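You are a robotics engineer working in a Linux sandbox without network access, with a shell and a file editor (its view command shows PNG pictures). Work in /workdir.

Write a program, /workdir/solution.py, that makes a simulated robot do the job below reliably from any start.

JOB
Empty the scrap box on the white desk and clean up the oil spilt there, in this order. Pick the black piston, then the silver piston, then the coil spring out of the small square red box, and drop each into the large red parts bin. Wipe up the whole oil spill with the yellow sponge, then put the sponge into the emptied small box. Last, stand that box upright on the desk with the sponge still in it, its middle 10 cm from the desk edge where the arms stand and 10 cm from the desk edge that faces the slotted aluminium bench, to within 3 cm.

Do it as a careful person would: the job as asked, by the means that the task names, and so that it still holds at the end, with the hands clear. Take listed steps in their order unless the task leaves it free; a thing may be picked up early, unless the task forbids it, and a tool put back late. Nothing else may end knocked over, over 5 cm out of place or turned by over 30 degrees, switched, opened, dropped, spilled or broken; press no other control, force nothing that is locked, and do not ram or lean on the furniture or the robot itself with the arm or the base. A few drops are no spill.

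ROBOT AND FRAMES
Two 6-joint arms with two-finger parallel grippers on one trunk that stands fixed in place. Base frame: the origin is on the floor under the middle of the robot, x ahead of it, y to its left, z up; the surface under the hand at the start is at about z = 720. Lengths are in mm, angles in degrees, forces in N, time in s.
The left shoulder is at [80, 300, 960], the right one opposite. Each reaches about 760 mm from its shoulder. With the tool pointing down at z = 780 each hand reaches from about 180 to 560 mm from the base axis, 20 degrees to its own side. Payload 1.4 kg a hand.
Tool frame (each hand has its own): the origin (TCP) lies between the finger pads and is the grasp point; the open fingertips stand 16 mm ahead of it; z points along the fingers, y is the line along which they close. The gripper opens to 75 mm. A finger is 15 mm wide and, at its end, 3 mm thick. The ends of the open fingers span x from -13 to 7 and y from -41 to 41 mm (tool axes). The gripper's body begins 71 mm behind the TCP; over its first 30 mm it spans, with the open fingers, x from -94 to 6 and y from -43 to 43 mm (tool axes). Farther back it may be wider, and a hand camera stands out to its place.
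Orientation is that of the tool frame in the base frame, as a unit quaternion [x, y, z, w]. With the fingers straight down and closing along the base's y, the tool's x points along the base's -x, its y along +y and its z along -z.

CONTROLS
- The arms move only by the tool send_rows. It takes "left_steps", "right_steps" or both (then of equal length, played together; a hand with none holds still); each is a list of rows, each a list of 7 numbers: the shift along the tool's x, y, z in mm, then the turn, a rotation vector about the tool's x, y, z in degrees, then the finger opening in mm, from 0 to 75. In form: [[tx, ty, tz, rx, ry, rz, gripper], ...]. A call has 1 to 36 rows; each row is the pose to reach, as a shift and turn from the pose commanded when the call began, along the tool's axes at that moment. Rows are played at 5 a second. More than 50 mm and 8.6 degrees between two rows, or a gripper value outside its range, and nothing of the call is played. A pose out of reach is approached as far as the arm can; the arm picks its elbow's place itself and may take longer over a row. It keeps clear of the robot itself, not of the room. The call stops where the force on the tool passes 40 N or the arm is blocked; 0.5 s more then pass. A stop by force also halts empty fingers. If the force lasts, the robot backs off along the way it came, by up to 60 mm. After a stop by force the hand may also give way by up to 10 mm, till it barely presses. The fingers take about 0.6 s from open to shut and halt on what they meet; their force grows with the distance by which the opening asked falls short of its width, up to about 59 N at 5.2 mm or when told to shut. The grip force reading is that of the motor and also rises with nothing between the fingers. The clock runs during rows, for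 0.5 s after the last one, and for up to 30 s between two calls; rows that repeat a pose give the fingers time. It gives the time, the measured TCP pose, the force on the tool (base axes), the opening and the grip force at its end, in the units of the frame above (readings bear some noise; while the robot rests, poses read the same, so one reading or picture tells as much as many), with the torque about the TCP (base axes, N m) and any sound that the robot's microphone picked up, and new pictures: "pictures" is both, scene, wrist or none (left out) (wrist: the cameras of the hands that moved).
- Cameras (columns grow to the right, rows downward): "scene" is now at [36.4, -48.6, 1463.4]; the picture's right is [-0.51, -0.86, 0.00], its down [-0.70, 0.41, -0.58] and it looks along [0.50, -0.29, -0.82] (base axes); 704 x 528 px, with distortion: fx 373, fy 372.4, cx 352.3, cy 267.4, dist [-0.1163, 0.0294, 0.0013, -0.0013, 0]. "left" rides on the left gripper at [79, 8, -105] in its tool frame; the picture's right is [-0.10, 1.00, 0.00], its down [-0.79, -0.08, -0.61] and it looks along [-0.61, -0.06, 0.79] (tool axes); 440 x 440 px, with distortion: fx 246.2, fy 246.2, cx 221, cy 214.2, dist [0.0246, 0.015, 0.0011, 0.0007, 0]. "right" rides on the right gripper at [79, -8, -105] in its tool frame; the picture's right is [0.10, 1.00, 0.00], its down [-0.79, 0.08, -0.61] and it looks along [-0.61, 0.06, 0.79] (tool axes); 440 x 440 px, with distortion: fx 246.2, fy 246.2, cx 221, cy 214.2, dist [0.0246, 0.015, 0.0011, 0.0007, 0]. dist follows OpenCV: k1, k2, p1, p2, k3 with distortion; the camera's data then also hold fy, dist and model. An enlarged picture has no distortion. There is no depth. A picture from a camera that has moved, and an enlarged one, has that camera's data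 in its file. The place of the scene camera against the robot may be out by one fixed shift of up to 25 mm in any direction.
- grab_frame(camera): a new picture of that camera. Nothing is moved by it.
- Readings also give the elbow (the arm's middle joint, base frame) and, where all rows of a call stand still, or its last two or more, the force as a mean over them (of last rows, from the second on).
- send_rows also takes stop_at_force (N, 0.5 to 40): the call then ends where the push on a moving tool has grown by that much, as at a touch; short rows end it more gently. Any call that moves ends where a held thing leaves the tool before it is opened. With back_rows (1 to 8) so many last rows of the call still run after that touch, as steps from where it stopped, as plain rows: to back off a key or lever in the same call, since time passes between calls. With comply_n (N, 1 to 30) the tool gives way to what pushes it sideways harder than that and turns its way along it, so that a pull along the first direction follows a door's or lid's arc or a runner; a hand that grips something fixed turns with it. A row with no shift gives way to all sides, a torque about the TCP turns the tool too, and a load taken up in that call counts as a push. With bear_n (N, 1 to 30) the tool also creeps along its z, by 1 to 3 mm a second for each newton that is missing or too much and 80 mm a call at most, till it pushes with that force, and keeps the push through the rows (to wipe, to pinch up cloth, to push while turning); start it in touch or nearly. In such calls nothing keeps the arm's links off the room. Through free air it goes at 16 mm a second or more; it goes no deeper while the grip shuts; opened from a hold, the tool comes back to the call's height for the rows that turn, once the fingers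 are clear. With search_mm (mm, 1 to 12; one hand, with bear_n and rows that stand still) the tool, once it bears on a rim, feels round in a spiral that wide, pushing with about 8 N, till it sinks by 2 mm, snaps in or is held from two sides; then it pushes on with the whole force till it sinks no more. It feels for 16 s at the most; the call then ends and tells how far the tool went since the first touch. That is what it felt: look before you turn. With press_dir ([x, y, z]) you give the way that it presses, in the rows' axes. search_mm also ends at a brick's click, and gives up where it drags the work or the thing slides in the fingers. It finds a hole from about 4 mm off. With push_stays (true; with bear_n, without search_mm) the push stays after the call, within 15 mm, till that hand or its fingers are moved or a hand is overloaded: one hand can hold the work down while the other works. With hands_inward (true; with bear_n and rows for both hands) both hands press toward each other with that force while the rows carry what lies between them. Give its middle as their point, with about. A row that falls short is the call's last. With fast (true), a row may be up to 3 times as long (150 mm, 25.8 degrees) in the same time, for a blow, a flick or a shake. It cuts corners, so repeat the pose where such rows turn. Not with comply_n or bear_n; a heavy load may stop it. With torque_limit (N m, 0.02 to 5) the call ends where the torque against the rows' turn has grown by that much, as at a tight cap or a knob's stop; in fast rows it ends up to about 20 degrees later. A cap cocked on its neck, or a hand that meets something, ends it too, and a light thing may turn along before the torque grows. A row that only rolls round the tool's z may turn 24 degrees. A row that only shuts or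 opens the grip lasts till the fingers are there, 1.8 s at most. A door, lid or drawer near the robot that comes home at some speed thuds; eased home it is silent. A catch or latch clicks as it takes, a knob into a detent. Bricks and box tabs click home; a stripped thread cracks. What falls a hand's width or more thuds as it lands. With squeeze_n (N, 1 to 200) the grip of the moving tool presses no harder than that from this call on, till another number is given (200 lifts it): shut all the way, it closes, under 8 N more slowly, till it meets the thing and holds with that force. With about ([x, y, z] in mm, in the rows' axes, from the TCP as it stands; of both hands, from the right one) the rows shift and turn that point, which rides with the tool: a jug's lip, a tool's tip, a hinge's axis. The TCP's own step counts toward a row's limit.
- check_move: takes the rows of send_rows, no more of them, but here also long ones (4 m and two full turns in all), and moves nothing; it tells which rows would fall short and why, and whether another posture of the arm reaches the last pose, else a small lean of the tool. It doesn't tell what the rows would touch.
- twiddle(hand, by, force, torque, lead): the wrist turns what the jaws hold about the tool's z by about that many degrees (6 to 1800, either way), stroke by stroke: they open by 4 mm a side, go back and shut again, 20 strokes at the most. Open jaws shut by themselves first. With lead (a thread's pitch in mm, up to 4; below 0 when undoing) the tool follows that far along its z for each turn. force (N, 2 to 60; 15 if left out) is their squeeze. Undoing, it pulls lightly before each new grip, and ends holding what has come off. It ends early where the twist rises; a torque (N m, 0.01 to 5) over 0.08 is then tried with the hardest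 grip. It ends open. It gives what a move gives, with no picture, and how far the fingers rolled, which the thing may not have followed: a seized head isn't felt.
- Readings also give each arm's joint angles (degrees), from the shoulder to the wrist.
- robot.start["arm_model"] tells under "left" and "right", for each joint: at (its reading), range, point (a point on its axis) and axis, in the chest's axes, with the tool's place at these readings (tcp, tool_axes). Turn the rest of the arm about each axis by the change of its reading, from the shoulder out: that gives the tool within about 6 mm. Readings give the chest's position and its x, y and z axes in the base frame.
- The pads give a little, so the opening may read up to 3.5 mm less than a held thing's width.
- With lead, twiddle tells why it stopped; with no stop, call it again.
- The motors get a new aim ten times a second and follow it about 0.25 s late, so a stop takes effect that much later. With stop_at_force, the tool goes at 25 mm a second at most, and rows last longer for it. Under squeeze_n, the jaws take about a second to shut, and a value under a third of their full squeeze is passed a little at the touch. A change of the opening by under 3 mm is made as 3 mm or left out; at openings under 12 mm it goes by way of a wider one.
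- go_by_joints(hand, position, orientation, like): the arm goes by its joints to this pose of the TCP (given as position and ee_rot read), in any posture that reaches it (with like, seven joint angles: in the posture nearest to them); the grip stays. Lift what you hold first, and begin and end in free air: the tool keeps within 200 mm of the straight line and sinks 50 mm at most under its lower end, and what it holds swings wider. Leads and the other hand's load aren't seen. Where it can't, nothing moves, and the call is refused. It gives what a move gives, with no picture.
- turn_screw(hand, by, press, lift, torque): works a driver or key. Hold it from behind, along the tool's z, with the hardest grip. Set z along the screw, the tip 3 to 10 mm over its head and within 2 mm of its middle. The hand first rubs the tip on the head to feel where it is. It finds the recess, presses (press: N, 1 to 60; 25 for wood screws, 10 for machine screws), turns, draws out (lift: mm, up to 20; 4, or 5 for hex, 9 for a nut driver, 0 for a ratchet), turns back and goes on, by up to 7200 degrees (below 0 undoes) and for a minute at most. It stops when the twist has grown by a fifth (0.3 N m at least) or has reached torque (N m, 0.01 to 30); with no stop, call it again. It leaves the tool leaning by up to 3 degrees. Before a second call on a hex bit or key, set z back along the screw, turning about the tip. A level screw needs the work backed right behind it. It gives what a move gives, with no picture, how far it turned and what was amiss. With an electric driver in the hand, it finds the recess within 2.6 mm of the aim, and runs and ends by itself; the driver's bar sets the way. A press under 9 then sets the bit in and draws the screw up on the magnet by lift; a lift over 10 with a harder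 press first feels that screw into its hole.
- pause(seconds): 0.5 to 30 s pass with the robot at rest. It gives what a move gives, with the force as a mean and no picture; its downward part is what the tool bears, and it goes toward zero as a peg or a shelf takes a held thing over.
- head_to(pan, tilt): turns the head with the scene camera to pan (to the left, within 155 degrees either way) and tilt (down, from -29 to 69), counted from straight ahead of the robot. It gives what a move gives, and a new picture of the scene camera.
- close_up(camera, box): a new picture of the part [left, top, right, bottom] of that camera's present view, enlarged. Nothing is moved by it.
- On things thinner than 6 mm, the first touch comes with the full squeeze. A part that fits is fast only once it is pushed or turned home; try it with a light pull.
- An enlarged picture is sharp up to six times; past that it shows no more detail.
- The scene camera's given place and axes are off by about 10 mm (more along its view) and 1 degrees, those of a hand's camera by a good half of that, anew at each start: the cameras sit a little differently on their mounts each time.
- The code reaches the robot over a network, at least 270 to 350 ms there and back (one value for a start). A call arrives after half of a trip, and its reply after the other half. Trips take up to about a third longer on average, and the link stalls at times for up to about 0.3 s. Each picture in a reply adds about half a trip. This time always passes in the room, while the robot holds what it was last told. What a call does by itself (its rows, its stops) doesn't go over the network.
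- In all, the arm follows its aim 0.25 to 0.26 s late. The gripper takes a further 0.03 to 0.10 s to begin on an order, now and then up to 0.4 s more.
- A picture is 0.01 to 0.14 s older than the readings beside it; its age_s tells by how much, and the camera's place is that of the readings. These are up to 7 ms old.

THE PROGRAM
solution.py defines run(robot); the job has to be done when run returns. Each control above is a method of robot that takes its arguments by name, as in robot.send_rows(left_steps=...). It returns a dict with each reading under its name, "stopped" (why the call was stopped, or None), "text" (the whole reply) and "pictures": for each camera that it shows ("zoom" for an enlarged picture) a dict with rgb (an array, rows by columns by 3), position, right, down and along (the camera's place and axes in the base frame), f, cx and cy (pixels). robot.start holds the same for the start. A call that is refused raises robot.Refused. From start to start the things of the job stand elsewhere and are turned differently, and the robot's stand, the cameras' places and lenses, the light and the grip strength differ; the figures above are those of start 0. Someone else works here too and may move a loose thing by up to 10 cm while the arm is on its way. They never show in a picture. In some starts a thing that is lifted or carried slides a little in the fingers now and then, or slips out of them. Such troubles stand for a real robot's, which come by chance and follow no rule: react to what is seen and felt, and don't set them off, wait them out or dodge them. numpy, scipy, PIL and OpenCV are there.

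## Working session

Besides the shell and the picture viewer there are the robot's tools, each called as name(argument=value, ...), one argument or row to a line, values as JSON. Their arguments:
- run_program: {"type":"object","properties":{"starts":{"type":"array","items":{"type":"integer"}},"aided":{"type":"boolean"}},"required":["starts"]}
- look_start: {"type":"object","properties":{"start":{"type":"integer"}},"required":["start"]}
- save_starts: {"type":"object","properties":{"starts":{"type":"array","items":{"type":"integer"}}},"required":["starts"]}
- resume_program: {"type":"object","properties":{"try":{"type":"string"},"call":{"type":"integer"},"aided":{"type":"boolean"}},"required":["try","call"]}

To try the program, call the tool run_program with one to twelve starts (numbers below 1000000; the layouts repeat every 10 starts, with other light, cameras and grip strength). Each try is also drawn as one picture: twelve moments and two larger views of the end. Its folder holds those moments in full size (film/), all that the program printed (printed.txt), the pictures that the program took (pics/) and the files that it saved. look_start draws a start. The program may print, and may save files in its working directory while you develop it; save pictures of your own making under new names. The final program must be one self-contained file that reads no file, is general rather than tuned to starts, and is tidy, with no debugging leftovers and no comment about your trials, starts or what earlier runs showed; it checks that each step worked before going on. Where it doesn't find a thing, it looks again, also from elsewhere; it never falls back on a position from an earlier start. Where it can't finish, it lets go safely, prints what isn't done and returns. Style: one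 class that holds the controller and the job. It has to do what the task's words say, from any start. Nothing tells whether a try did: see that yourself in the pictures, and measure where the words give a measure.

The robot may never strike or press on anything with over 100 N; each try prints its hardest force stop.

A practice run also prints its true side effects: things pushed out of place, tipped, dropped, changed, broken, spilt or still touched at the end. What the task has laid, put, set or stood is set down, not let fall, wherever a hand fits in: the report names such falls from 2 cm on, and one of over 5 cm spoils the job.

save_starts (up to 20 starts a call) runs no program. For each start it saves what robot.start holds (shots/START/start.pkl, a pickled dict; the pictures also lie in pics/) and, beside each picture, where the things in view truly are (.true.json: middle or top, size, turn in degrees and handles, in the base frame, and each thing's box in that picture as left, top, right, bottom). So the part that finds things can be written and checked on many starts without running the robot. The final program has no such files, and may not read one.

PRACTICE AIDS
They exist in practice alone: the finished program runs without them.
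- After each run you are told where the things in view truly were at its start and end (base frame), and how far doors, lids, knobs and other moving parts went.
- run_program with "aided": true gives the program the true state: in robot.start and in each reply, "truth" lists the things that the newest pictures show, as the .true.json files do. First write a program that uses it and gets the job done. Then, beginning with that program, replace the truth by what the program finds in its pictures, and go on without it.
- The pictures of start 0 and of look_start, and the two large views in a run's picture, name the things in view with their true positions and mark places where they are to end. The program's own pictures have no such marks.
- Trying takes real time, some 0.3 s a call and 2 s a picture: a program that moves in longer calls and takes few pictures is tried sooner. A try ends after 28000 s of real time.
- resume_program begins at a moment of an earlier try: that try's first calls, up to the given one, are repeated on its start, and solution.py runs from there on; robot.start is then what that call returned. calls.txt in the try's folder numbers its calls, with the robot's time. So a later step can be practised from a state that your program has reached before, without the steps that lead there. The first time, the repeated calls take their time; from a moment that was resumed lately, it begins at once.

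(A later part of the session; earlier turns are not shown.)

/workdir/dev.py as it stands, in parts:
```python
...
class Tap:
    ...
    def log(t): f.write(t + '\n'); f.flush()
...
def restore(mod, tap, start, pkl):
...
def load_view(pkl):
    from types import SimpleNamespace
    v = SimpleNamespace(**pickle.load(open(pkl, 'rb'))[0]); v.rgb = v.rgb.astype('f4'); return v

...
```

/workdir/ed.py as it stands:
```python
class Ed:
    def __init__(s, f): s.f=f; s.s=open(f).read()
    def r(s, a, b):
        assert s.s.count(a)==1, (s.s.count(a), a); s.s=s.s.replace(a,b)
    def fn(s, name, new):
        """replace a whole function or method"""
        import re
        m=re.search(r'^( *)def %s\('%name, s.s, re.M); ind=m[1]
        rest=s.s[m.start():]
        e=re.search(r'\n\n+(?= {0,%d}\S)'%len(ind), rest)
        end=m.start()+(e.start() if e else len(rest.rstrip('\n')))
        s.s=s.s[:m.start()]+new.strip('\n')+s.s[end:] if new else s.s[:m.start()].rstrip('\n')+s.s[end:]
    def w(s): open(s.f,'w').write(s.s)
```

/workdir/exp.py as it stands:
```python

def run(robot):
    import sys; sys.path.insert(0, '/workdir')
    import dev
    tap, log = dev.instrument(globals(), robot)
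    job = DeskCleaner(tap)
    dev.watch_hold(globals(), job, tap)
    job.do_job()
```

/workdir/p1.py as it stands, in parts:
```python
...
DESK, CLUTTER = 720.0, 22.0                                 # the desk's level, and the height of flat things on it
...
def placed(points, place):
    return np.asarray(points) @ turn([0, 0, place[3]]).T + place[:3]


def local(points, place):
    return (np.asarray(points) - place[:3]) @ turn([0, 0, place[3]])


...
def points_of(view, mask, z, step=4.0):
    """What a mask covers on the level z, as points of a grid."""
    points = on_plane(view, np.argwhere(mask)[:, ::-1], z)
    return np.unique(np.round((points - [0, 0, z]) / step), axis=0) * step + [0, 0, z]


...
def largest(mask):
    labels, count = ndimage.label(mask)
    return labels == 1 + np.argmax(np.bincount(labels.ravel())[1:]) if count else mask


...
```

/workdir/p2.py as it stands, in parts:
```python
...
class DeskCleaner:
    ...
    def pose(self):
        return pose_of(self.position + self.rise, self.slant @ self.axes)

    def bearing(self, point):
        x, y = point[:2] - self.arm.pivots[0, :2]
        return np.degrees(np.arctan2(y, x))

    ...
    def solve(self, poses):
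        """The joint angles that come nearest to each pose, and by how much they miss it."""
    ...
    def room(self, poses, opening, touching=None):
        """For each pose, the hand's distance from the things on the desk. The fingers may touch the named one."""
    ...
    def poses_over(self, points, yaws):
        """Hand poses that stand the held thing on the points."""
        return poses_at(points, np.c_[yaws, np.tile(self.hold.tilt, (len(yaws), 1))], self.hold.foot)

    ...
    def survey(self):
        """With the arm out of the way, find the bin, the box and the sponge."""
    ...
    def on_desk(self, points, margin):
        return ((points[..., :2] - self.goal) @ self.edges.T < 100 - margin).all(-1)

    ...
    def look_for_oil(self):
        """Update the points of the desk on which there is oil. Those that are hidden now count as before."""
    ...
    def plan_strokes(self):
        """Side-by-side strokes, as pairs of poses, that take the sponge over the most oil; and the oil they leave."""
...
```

View /workdir/tmp/m.png

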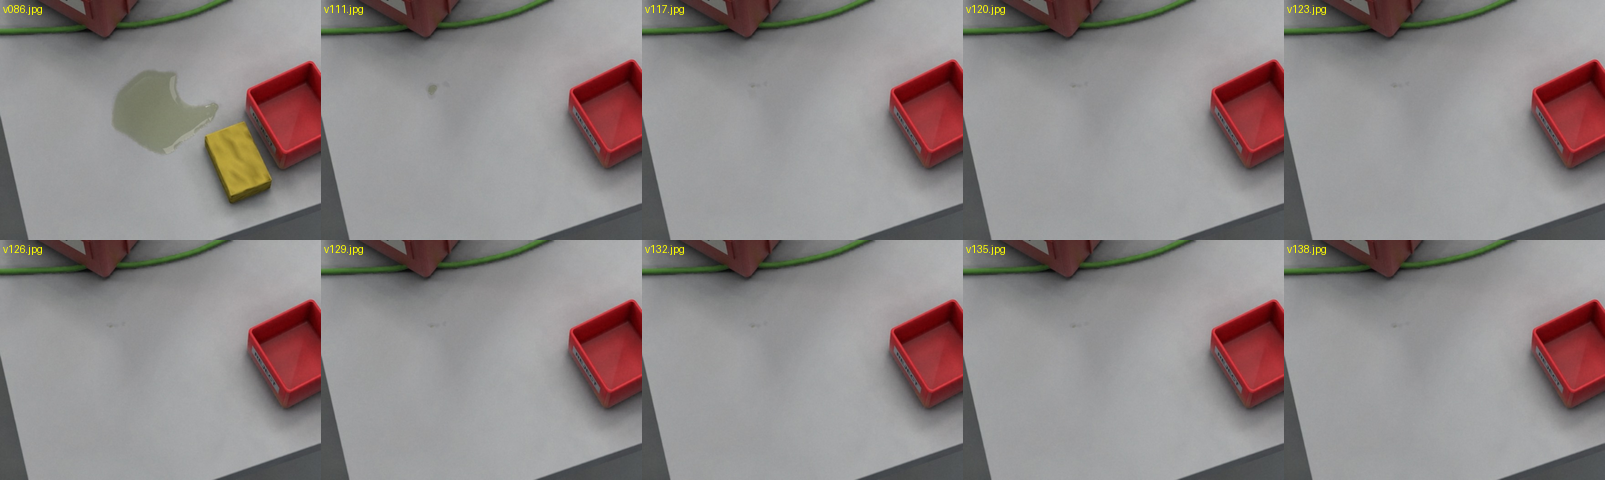

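```bash
cd /workdir && cat > tmp/t114.py <<'E'
import sys; sys.path.insert(0,'/workdir')
import dev, pickle, numpy as np, cv2
mod={}; exec(open('p1.py').read()+open('p2.py').read(), mod)
for n in (86,111,117,120,123):
    pk=f'runs/022_start114/v{n:03d}.pkl'
    job=dev.restore(mod,None,114,pk)
    print(n, 'box',job.box,'bin',job.bin,'oil before',len(job.oil), job.oil if len(job.oil)<12 else '')
    v=dev.load_view(pk)
    job.head_view=lambda p: v
    job.look_for_oil()
    print('   after',len(job.oil), job.oil if len(job.oil)<22 else '')
E
python3 tmp/t114.py; python3 - <<'E'
import cv2,numpy as np
a=[cv2.imread(f'/workdir/runs/022_start114/v{n:03d}.jpg') for n in (86,111,117)]
print(a[0].shape)
cv2.imwrite('/workdir/tmp/m.png',np.hstack([cv2.resize(i[120:280,170:350],None,fx=3,fy=3) for i in a]))
E
cat runs/022_start114/printed.txt
```

```text
86 box [ 344.1 -236.8  720.     6.4] bin [ 628.9 -135.7  720.   217.3] oil before 378 
   after 415 
111 box [ 344.6 -239.2  720.     8.3] bin [ 628.9 -135.7  720.    37.3] oil before 3 [[ 444.  -92.  720.]
 [ 448. -100.  720.]
 [ 452. -108.  720.]]
   after 11 [[436. -76. 720.]
 [436. -72. 720.]
 [440. -80. 720.]
 [440. -76. 720.]
 [440. -72. 720.]
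 [444. -84. 720.]
 [444. -80. 720.]
 [444. -76. 720.]
 [444. -72. 720.]
 [448. -80. 720.]
 [448. -76. 720.]]
117 box [ 344.7 -239.2  720.     8.6] bin [ 628.8 -135.7  720.   217.4] oil before 3 [[444. -84. 720.]
 [448. -80. 720.]
 [448. -76. 720.]]
   after 4 [[444. -80. 720.]
 [444. -76. 720.]
 [448. -80. 720.]
 [448. -76. 720.]]
120 box [ 344.6 -239.2  720.     8.4] bin [ 628.9 -135.7  720.    37.3] oil before 4 [[444. -80. 720.]
 [444. -76. 720.]
 [448. -80. 720.]
 [448. -76. 720.]]
   after 4 [[444. -80. 720.]
 [444. -76. 720.]
 [448. -80. 720.]
 [448. -76. 720.]]
123 box [ 344.7 -239.2  720.    98.6] bin [ 628.9 -135.8  720.    37.3] oil before 4 [[444. -80. 720.]
 [444. -76. 720.]
 [448. -80. 720.]
 [448. -76. 720.]]
   after 4 [[444. -80. 720.]
 [444. -76. 720.]
 [448. -80. 720.]
 [448. -76. 720.]]
(525, 704, 3)
Stopped, as some oil doesn't come off. Not done: wipe up the oil; put the sponge into the small box; stand the small box at the desk's corner.
```

View /workdir/tmp/m.png

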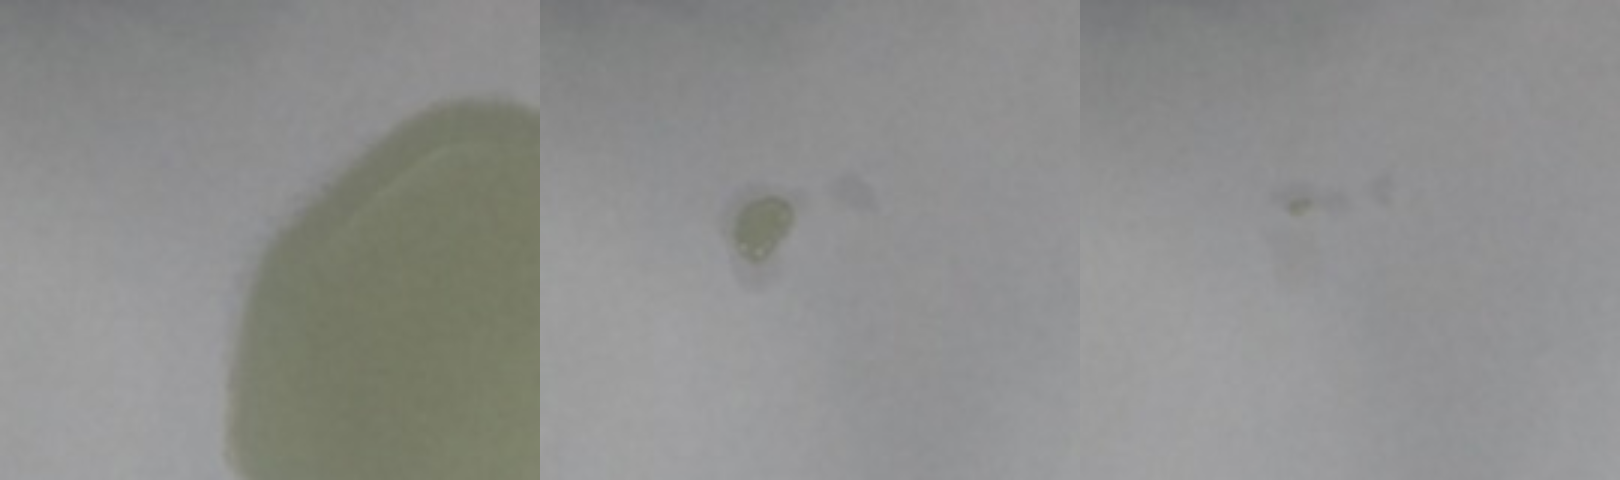

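```bash
cd /workdir && cat > tmp/t114.py <<'E'
import sys; sys.path.insert(0,'/workdir')
import dev, pickle, numpy as np, cv2
mod={}; exec(open('p1.py').read()+open('p2.py').read(), mod)
globals().update({k:v for k,v in mod.items() if not k.startswith('__')})
job=dev.restore(mod,None,114,'runs/022_start114/v120.pkl')
print(job.hold.foot, job.hold.block, job.hold.tilt)
middle=job.oil.mean(0)
for yaw in job.bearing(middle)+np.arange(-120,121,15):
  for lane in (0,-20):
    frame=np.r_[middle,yaw]
    steps=np.arange(-32,33,8)
    pts=placed([[lane,s,0] for s in steps],frame)
    poses=job.poses_over(pts,np.full(len(steps),yaw))
    print(round(yaw),lane,job.room(poses,job.width).round(), job.solve(poses)[1].round())
E
python3 tmp/t114.py; grep "TRUTH parts bin" runs/022_start114/log.txt; grep -h "TRUTH parts bin" runs/0*_start*4/log.txt | sort | uniq -c
```

```text
[ 1.5 -0.1 24.8] (array([-31.9, -22.3,  -4.1]), array([28.8, 22.1, 32.6])) [16. -0.]
-90 0 [ 29.  21.  13.   5.  -3. -11. -19. -21. -25.] [31. 29. 28. 26. 25. 23. 22. 20. 19.]
-90 -20 [ 29.  21.  13.   5.  -3. -11. -19. -27. -27.] [39. 37. 35. 33. 32. 30. 29. 27. 26.]
-75 0 [ 24.  16.   8.   0.  -8. -16. -24. -25. -25.] [0. 0. 0. 0. 0. 0. 0. 0. 0.]
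-75 -20 [ 24.  16.   8.   0.  -8. -16. -23. -24. -25.] [0. 0. 0. 0. 0. 0. 0. 0. 0.]
-60 0 [ 16.   8.   0.  -8. -16. -24. -26. -26. -26.] [0. 0. 0. 0. 0. 0. 0. 0. 0.]
-60 -20 [ 16.   8.   0.  -8. -16. -20. -23. -21. -25.] [0. 0. 0. 0. 0. 0. 0. 0. 0.]
-45 0 [  2.  -6. -12. -19. -23. -25. -23. -23. -24.] [0. 0. 0. 0. 0. 0. 0. 0. 0.]
-45 -20 [  4.  -2. -10. -15. -17. -20. -19. -19. -17.] [0. 0. 0. 0. 0. 0. 0. 0. 0.]
-30 0 [-13. -15. -21. -23. -21. -24. -21. -21. -21.] [0. 0. 0. 0. 0. 0. 0. 0. 0.]
-30 -20 [ -7.  -8. -13. -14. -14. -13.  -8.  -9. -14.] [0. 0. 0. 0. 0. 0. 0. 0. 0.]
-15 0 [-20. -21. -23. -21. -20. -20. -20. -23. -21.] [0. 0. 0. 0. 0. 0. 0. 0. 0.]
-15 -20 [-10. -11. -11. -11.  -7.  -7. -11. -11. -11.] [0. 0. 0. 0. 0. 0. 0. 0. 0.]
0 0 [-24. -21. -21. -21. -21. -21. -23. -21. -15.] [0. 0. 0. 0. 0. 0. 0. 0. 0.]
0 -20 [-12. -12.  -8.  -6. -11. -11. -11. -11.  -6.] [0. 0. 0. 0. 0. 0. 0. 0. 0.]
15 0 [-22. -22. -24. -22. -26. -22. -18. -14.  -6.] [0. 0. 0. 0. 0. 0. 0. 0. 0.]
15 -20 [-11. -11. -11. -16. -16. -15. -11.  -9.  -1.] [0. 0. 0. 0. 0. 0. 0. 0. 0.]
30 0 [-24. -24. -24. -24. -21. -15.  -9.  -1.   6.] [0. 0. 0. 0. 0. 0. 0. 0. 0.]
30 -20 [-21. -21. -22. -20. -18. -13.  -5.   1.   7.] [0. 0. 0. 0. 0. 0. 0. 0. 0.]
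45 0 [-27. -27. -27. -20. -12.  -4.   4.  12.  20.] [0. 0. 0. 0. 0. 0. 0. 0. 0.]
45 -20 [-22. -24. -21. -20. -12.  -4.   4.  12.  20.] [0. 0. 0. 0. 0. 0. 0. 0. 0.]
60 0 [-27. -24. -21. -13.  -5.   3.  11.  19.  27.] [0. 0. 0. 0. 0. 0. 0. 0. 0.]
60 -20 [-25. -25. -21. -13.  -5.   3.  11.  19.  27.] [0. 0. 0. 0. 0. 0. 0. 0. 0.]
75 0 [-25. -20. -18. -10.  -2.   6.  14.  22.  30.] [0. 0. 0. 0. 0. 0. 0. 0. 0.]
75 -20 [-26. -25. -18. -10.  -2.   6.  14.  22.  30.] [0. 0. 0. 0. 0. 0. 0. 0. 0.]
90 0 [-21. -20. -16. -11.  -3.   5.  13.  21.  29.] [0. 0. 0. 0. 0. 0. 0. 0. 0.]
90 -20 [-25. -21. -19. -11.  -3.   5.  13.  21.  29.] [0. 0. 0. 0. 0. 0. 0. 0. 0.]
105 0 [-18. -17. -17. -12.  -8.   0.   8.  16.  24.] [0. 0. 0. 0. 0. 0. 0. 0. 0.]
105 -20 [-20. -23. -18. -16.  -8.   0.   8.  16.  24.] [0. 0. 0. 0. 0. 0. 0. 0. 0.]
120 0 [-21. -15.  -9.  -9.  -9.  -7.   1.   9.  17.] [0. 0. 0. 0. 0. 0. 0. 0. 0.]
120 -20 [-22. -19. -19. -16. -14.  -7.   1.   9.  17.] [0. 0. 0. 0. 0. 0. 0. 0. 0.]
135 0 [-16. -23. -30. -29. -23. -16.  -8.  -2.   6.] [0. 0. 0. 0. 0. 0. 0. 0. 0.]
135 -20 [-19. -21. -28. -28. -24. -18. -10.  -4.   2.] [0. 0. 0. 0. 0. 0. 0. 0. 0.]
150 0 [-18. -17. -16. -19. -21. -24. -30. -28. -25.] [27. 28. 30. 31. 33. 34. 36. 38. 40.]
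150 -20 [-13. -13. -13. -14. -17. -20. -25. -28. -28.] [34. 35. 37. 38. 40. 42. 43. 45. 47.]
   TRUTH parts bin [ 622. -133.  784. -141.    1.] -141.0
      7    TRUTH parts bin [ 622. -133.  784. -141.    1.] -141.0
      1    TRUTH parts bin [ 623. -130.  783. -141.    1.] -141.0
      1    TRUTH parts bin [ 625. -129.  783. -140.    0.] -140.0
```

```bash
cd /workdir && cp p2.py tmp/p2_before_stroke.py && python3 - <<'E'
from ed import Ed
e=Ed('p2.py')
e.fn('plan_strokes','''    def plan_strokes(self):
        """Side-by-side strokes, as pairs of poses, that take the sponge over the most oil; and the oil they leave."""
        middle, plans = self.oil.mean(0), []
        for yaw in self.bearing(middle) + np.arange(-105, 91, 15):
            frame = np.r_[middle, yaw]
            across, along, _ = local(self.oil, frame).T
            span = max(np.ptp(across) - 16, 0)
            strokes, left, tight = [], np.ones(len(self.oil), bool), 0
            for lane in (across.min() + across.max() - span) / 2 + np.linspace(0, span, int(np.ceil(span / 26)) + 1):
                under = abs(across - lane) < 24
                if not under.any():
                    continue
                first, last = along[under].min(), along[under].max()
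                steps = np.arange(first - 30, last + 31, 3)
                points = placed([[lane, step, 0] for step in steps], frame)
                poses = self.poses_over(points, np.full(len(steps), yaw))
                room = self.room(poses, self.width)
                wanted = np.interp(steps.clip(first, last), steps, room - 2).clip(-5, 10)   # no nearer to things than the oil asks
                fine = largest((room > wanted) & self.on_desk(points, 22) & (self.solve(poses)[1] < 1))
                tight += np.where(fine, (10 - room).clip(0) / 15, 1).mean()
                if fine.sum() > 5:
                    strokes.append(poses[fine][[0, -1] if room[fine][0] > room[fine][-1] else [-1, 0]])
                    left &= ~(under & (along > steps[fine][0] - 8) & (along < steps[fine][-1] + 8))
            cost = left.sum() + 50 * left.mean() + 10 * tight + len(strokes) + abs(yaw - self.pose[3]) / 30
            plans.append((cost, strokes, self.oil[left]))
        return min(plans, key=lambda plan: plan[0])[1:]
''')
e.w()
E
cat > tmp/tstrokes.py <<'E'
import sys,glob,re; sys.path.insert(0,'/workdir')
import dev, pickle, numpy as np, cv2
mods=[]
for f in ('tmp/p2_before_stroke.py','p2.py'):
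    mod={}; exec(open('p1.py').read()+open(f).read(), mod); mods.append(mod)
for r in sys.argv[1:]:
    L=open(r+'/log.txt').read().split('\n')
    for i,l in enumerate(L):
        if l.startswith('plan_strokes'):
            j=max(k for k in range(i) if 'close_up' in L[k]); n=int(L[j].split()[0][1:])
            out=f'{r[5:]} #{n}'
            for mod in mods:
                pk=f'{r}/v{n:03d}.pkl'
                job=dev.restore(mod,None,int(r.split('start')[1]),pk)
                if 'scene' in L[j]:
                    v=dev.load_view(pk); job.head_view=lambda p: v; job.look_for_oil()
                s,left=job.plan_strokes()
                if s:
                    P=np.concatenate([np.linspace(a,b,20) for a,b in s]); rb=job.room(P,job.width,'box').min()+12; b=job.bin; job.bin=None; rx=job.room(P,job.width).min(); job.bin=b
                    out+=f' | oil {len(job.oil)} pitch {s[0][0][4]:.0f} yaw {s[0][0][3]:.0f} n {len(s)} left {len(left)} bin {rb:.0f} box {rx:.0f}'
                else: out+=' | none'
            print(out)
            if n>118 and '114' in r: break
E
python3 tmp/tstrokes.py runs/022_start*
```

```text
022_start105 #98 | oil 428 pitch 24 yaw 92 n 5 left 0 bin 29 box 10 | oil 428 pitch 24 yaw 92 n 5 left 0 bin 29 box 10
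022_start106 #100 | oil 417 pitch 23 yaw -26 n 4 left 0 bin 41 box 11 | oil 417 pitch 23 yaw 19 n 4 left 0 bin 32 box 10
022_start109 #94 | oil 407 pitch 24 yaw -39 n 4 left 0 bin 17 box 39 | oil 407 pitch 24 yaw -24 n 5 left 0 bin 21 box 39
022_start110 #95 | oil 422 pitch 23 yaw -1 n 5 left 0 bin 17 box 3 | oil 422 pitch 23 yaw -1 n 5 left 0 bin 16 box 1
022_start111 #91 | oil 391 pitch 24 yaw -26 n 4 left 0 bin 30 box 36 | oil 391 pitch 24 yaw -26 n 4 left 0 bin 30 box 36
022_start112 #97 | oil 425 pitch 24 yaw 26 n 5 left 0 bin 22 box -3 | oil 425 pitch 24 yaw 26 n 5 left 1 bin 22 box -4
022_start113 #115 | oil 424 pitch 24 yaw -43 n 4 left 0 bin 31 box -4 | oil 424 pitch 24 yaw -28 n 4 left 0 bin 34 box -4
022_start114 #95 | oil 415 pitch 16 yaw -62 n 4 left 3 bin 19 box -4 | oil 415 pitch 16 yaw -62 n 4 left 0 bin 7 box -4
022_start114 #111 | oil 11 pitch 16 yaw 60 n 1 left 3 bin 18 box 34 | oil 11 pitch 16 yaw -75 n 1 left 0 bin 7 box 55
022_start114 #117 | none | oil 4 pitch 16 yaw 60 n 1 left 0 bin 7 box 35
022_start114 #120 | none | oil 4 pitch 16 yaw 60 n 1 left 0 bin 7 box 35
022_start115 #96 | oil 417 pitch 24 yaw 92 n 5 left 0 bin 28 box 10 | oil 417 pitch 24 yaw 92 n 5 left 0 bin 28 box 10
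022_start116 #98 | oil 423 pitch 24 yaw 19 n 4 left 0 bin 33 box 10 | oil 423 pitch 24 yaw 19 n 4 left 0 bin 33 box 10
022_start117 #97 | oil 409 pitch 24 yaw 5 n 4 left 0 bin 30 box 13 | oil 409 pitch 24 yaw 5 n 4 left 0 bin 30 box 12
022_start118 #101 | oil 413 pitch 24 yaw -37 n 4 left 0 bin 32 box 22 | oil 413 pitch 24 yaw -37 n 4 left 0 bin 33 box 22
```

```bash
cd /workdir && python3 - <<'E'
from ed import Ed
e=Ed('p2.py')
e.r('''        """Update the points of the desk on which there is oil. Those that are hidden now count as before."""
''','''        """Update the points of the desk on which there is oil; hidden ones count as before. Returns their share of the spill."""
        self.survey()
''')
e.r('''        self.oil = np.vstack([self.oil, points_of(view, oil, DESK)])
''','''        self.oil = np.vstack([self.oil, points_of(view, oil, DESK)])
        return len(self.oil) / len(self.spill)
''')
e.r('''            self.survey()
            self.look_for_oil()
            if not len(self.oil):
                return
''','''            if not self.look_for_oil():
                return
''')
e.r('''        raise RuntimeError("some oil doesn't come off")
''','''        if self.look_for_oil() > 0.05:
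            raise RuntimeError("the oil doesn't come off")
        if len(self.oil):
            self.doubts.append("a trace of oil doesn't come off the desk")
''')
e.r('''        self.lost = []                                      # those that slipped and are neither in the box nor on the desk
''','''        self.doubts = []                                    # what may be amiss, though the job went on
''')
e.r('''                self.lost.append(name)
''','''                self.doubts.append(f"the {name} slipped on its way and was not seen again, so it may not be in the parts bin")
''')
e.r('''        for name in self.lost:
            print(f"Perhaps not done: the {name} slipped on its way and was not seen again; it may not be in the parts bin.")
        print("The rest of the job is done." if self.lost else "The job is done.")
''','''        for doubt in self.doubts:
            print(f"Perhaps not done: {doubt}.")
        print("The rest of the job is done." if self.doubts else "The job is done.")
''')
e.w()
E
grep -n "lost" p2.py; cat p1.py p2.py exp.py > solution.py; python3 -c "import solution"; cat summ.py; df -h /workdir | tail -1
```

```text
135:            if stop:                                        # the robot may also stop for a lost load that is still there
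210:        """Whether the hand holds something. If it has lost its load, the fingers open again."""
652:        """Carry the held part to the bin and drop it there. False if it was lost on the way."""
import sys,re,glob,numpy as np,collections
np.set_printoptions(suppress=True, precision=0, linewidth=200)
for d in sys.argv[1:]:
    t=open(f'{d}/log.txt').read(); out=[]; n=0; last={}; held=None; w=0
    for l in t.split('\n'):
        m=re.match(r'  #(\d+)',l)
        if m:
            n=int(m[1])
            if 'stopped in' in l: out.append(f'STOP#{n}:'+re.search(r'\): (.{0,22})',l)[1].replace('the held thing left th','left'))
        if l.startswith(('SLIP','RELOC')): out.append(f'[{l}#{n}]')
        m=re.match(r'take_hold\(([a-z ]*),.*True',l)
        if m: held=m[1]
        m=re.match(r'   TRUTH ([a-z ]*) \[(.*)\]',l)
        if m:
            p=np.array(m[2].split(),float); k=m[1]
            if k in last:
                dp=p-last[k]; nm={'large piston':'black piston','small piston':'silver piston','reject box':'box'}.get(k,k)
                if nm!=held and 'piston' not in nm*int(np.hypot(*dp[:2])<15) and 'spring' not in nm*int(np.hypot(*dp[:2])<15) and not(held=='box' and k=='sponge') and np.hypot(*dp[:2])>4 and (nm not in t[:t.find(f'  #{n} ')].split('scrap_part(',1)[-1] or True) and f'scrap_part({nm})' not in t[:t.find(f'  #{n} ')]: out.append(f'MOVED#{n}:{nm}{dp[:3]}')
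            last[k]=p
        m=re.match(r'(pick_part|drop_into_bin|pick_sponge|wipe|lower_into_box|pick_box|set_down|search_desk|sponge_sits_well)\(.*-> (.*)',l)
        if m:
            if m[1]=='search_desk':
                out.append('-' if m[2]=='None' else f'found#{n}'); continue
            out.append({'pick_part':'P','drop_into_bin':'D','pick_sponge':'S','wipe':'W','lower_into_box':'L','pick_box':'B','set_down':'down','sponge_sits_well':'sits'}[m[1]]+(f'!#{n}' if m[2]=='False' else ''))
    print(d.split('/')[-1], n, ' '.join(out))
/dev/vda        252G   13G   69G  16% /
```

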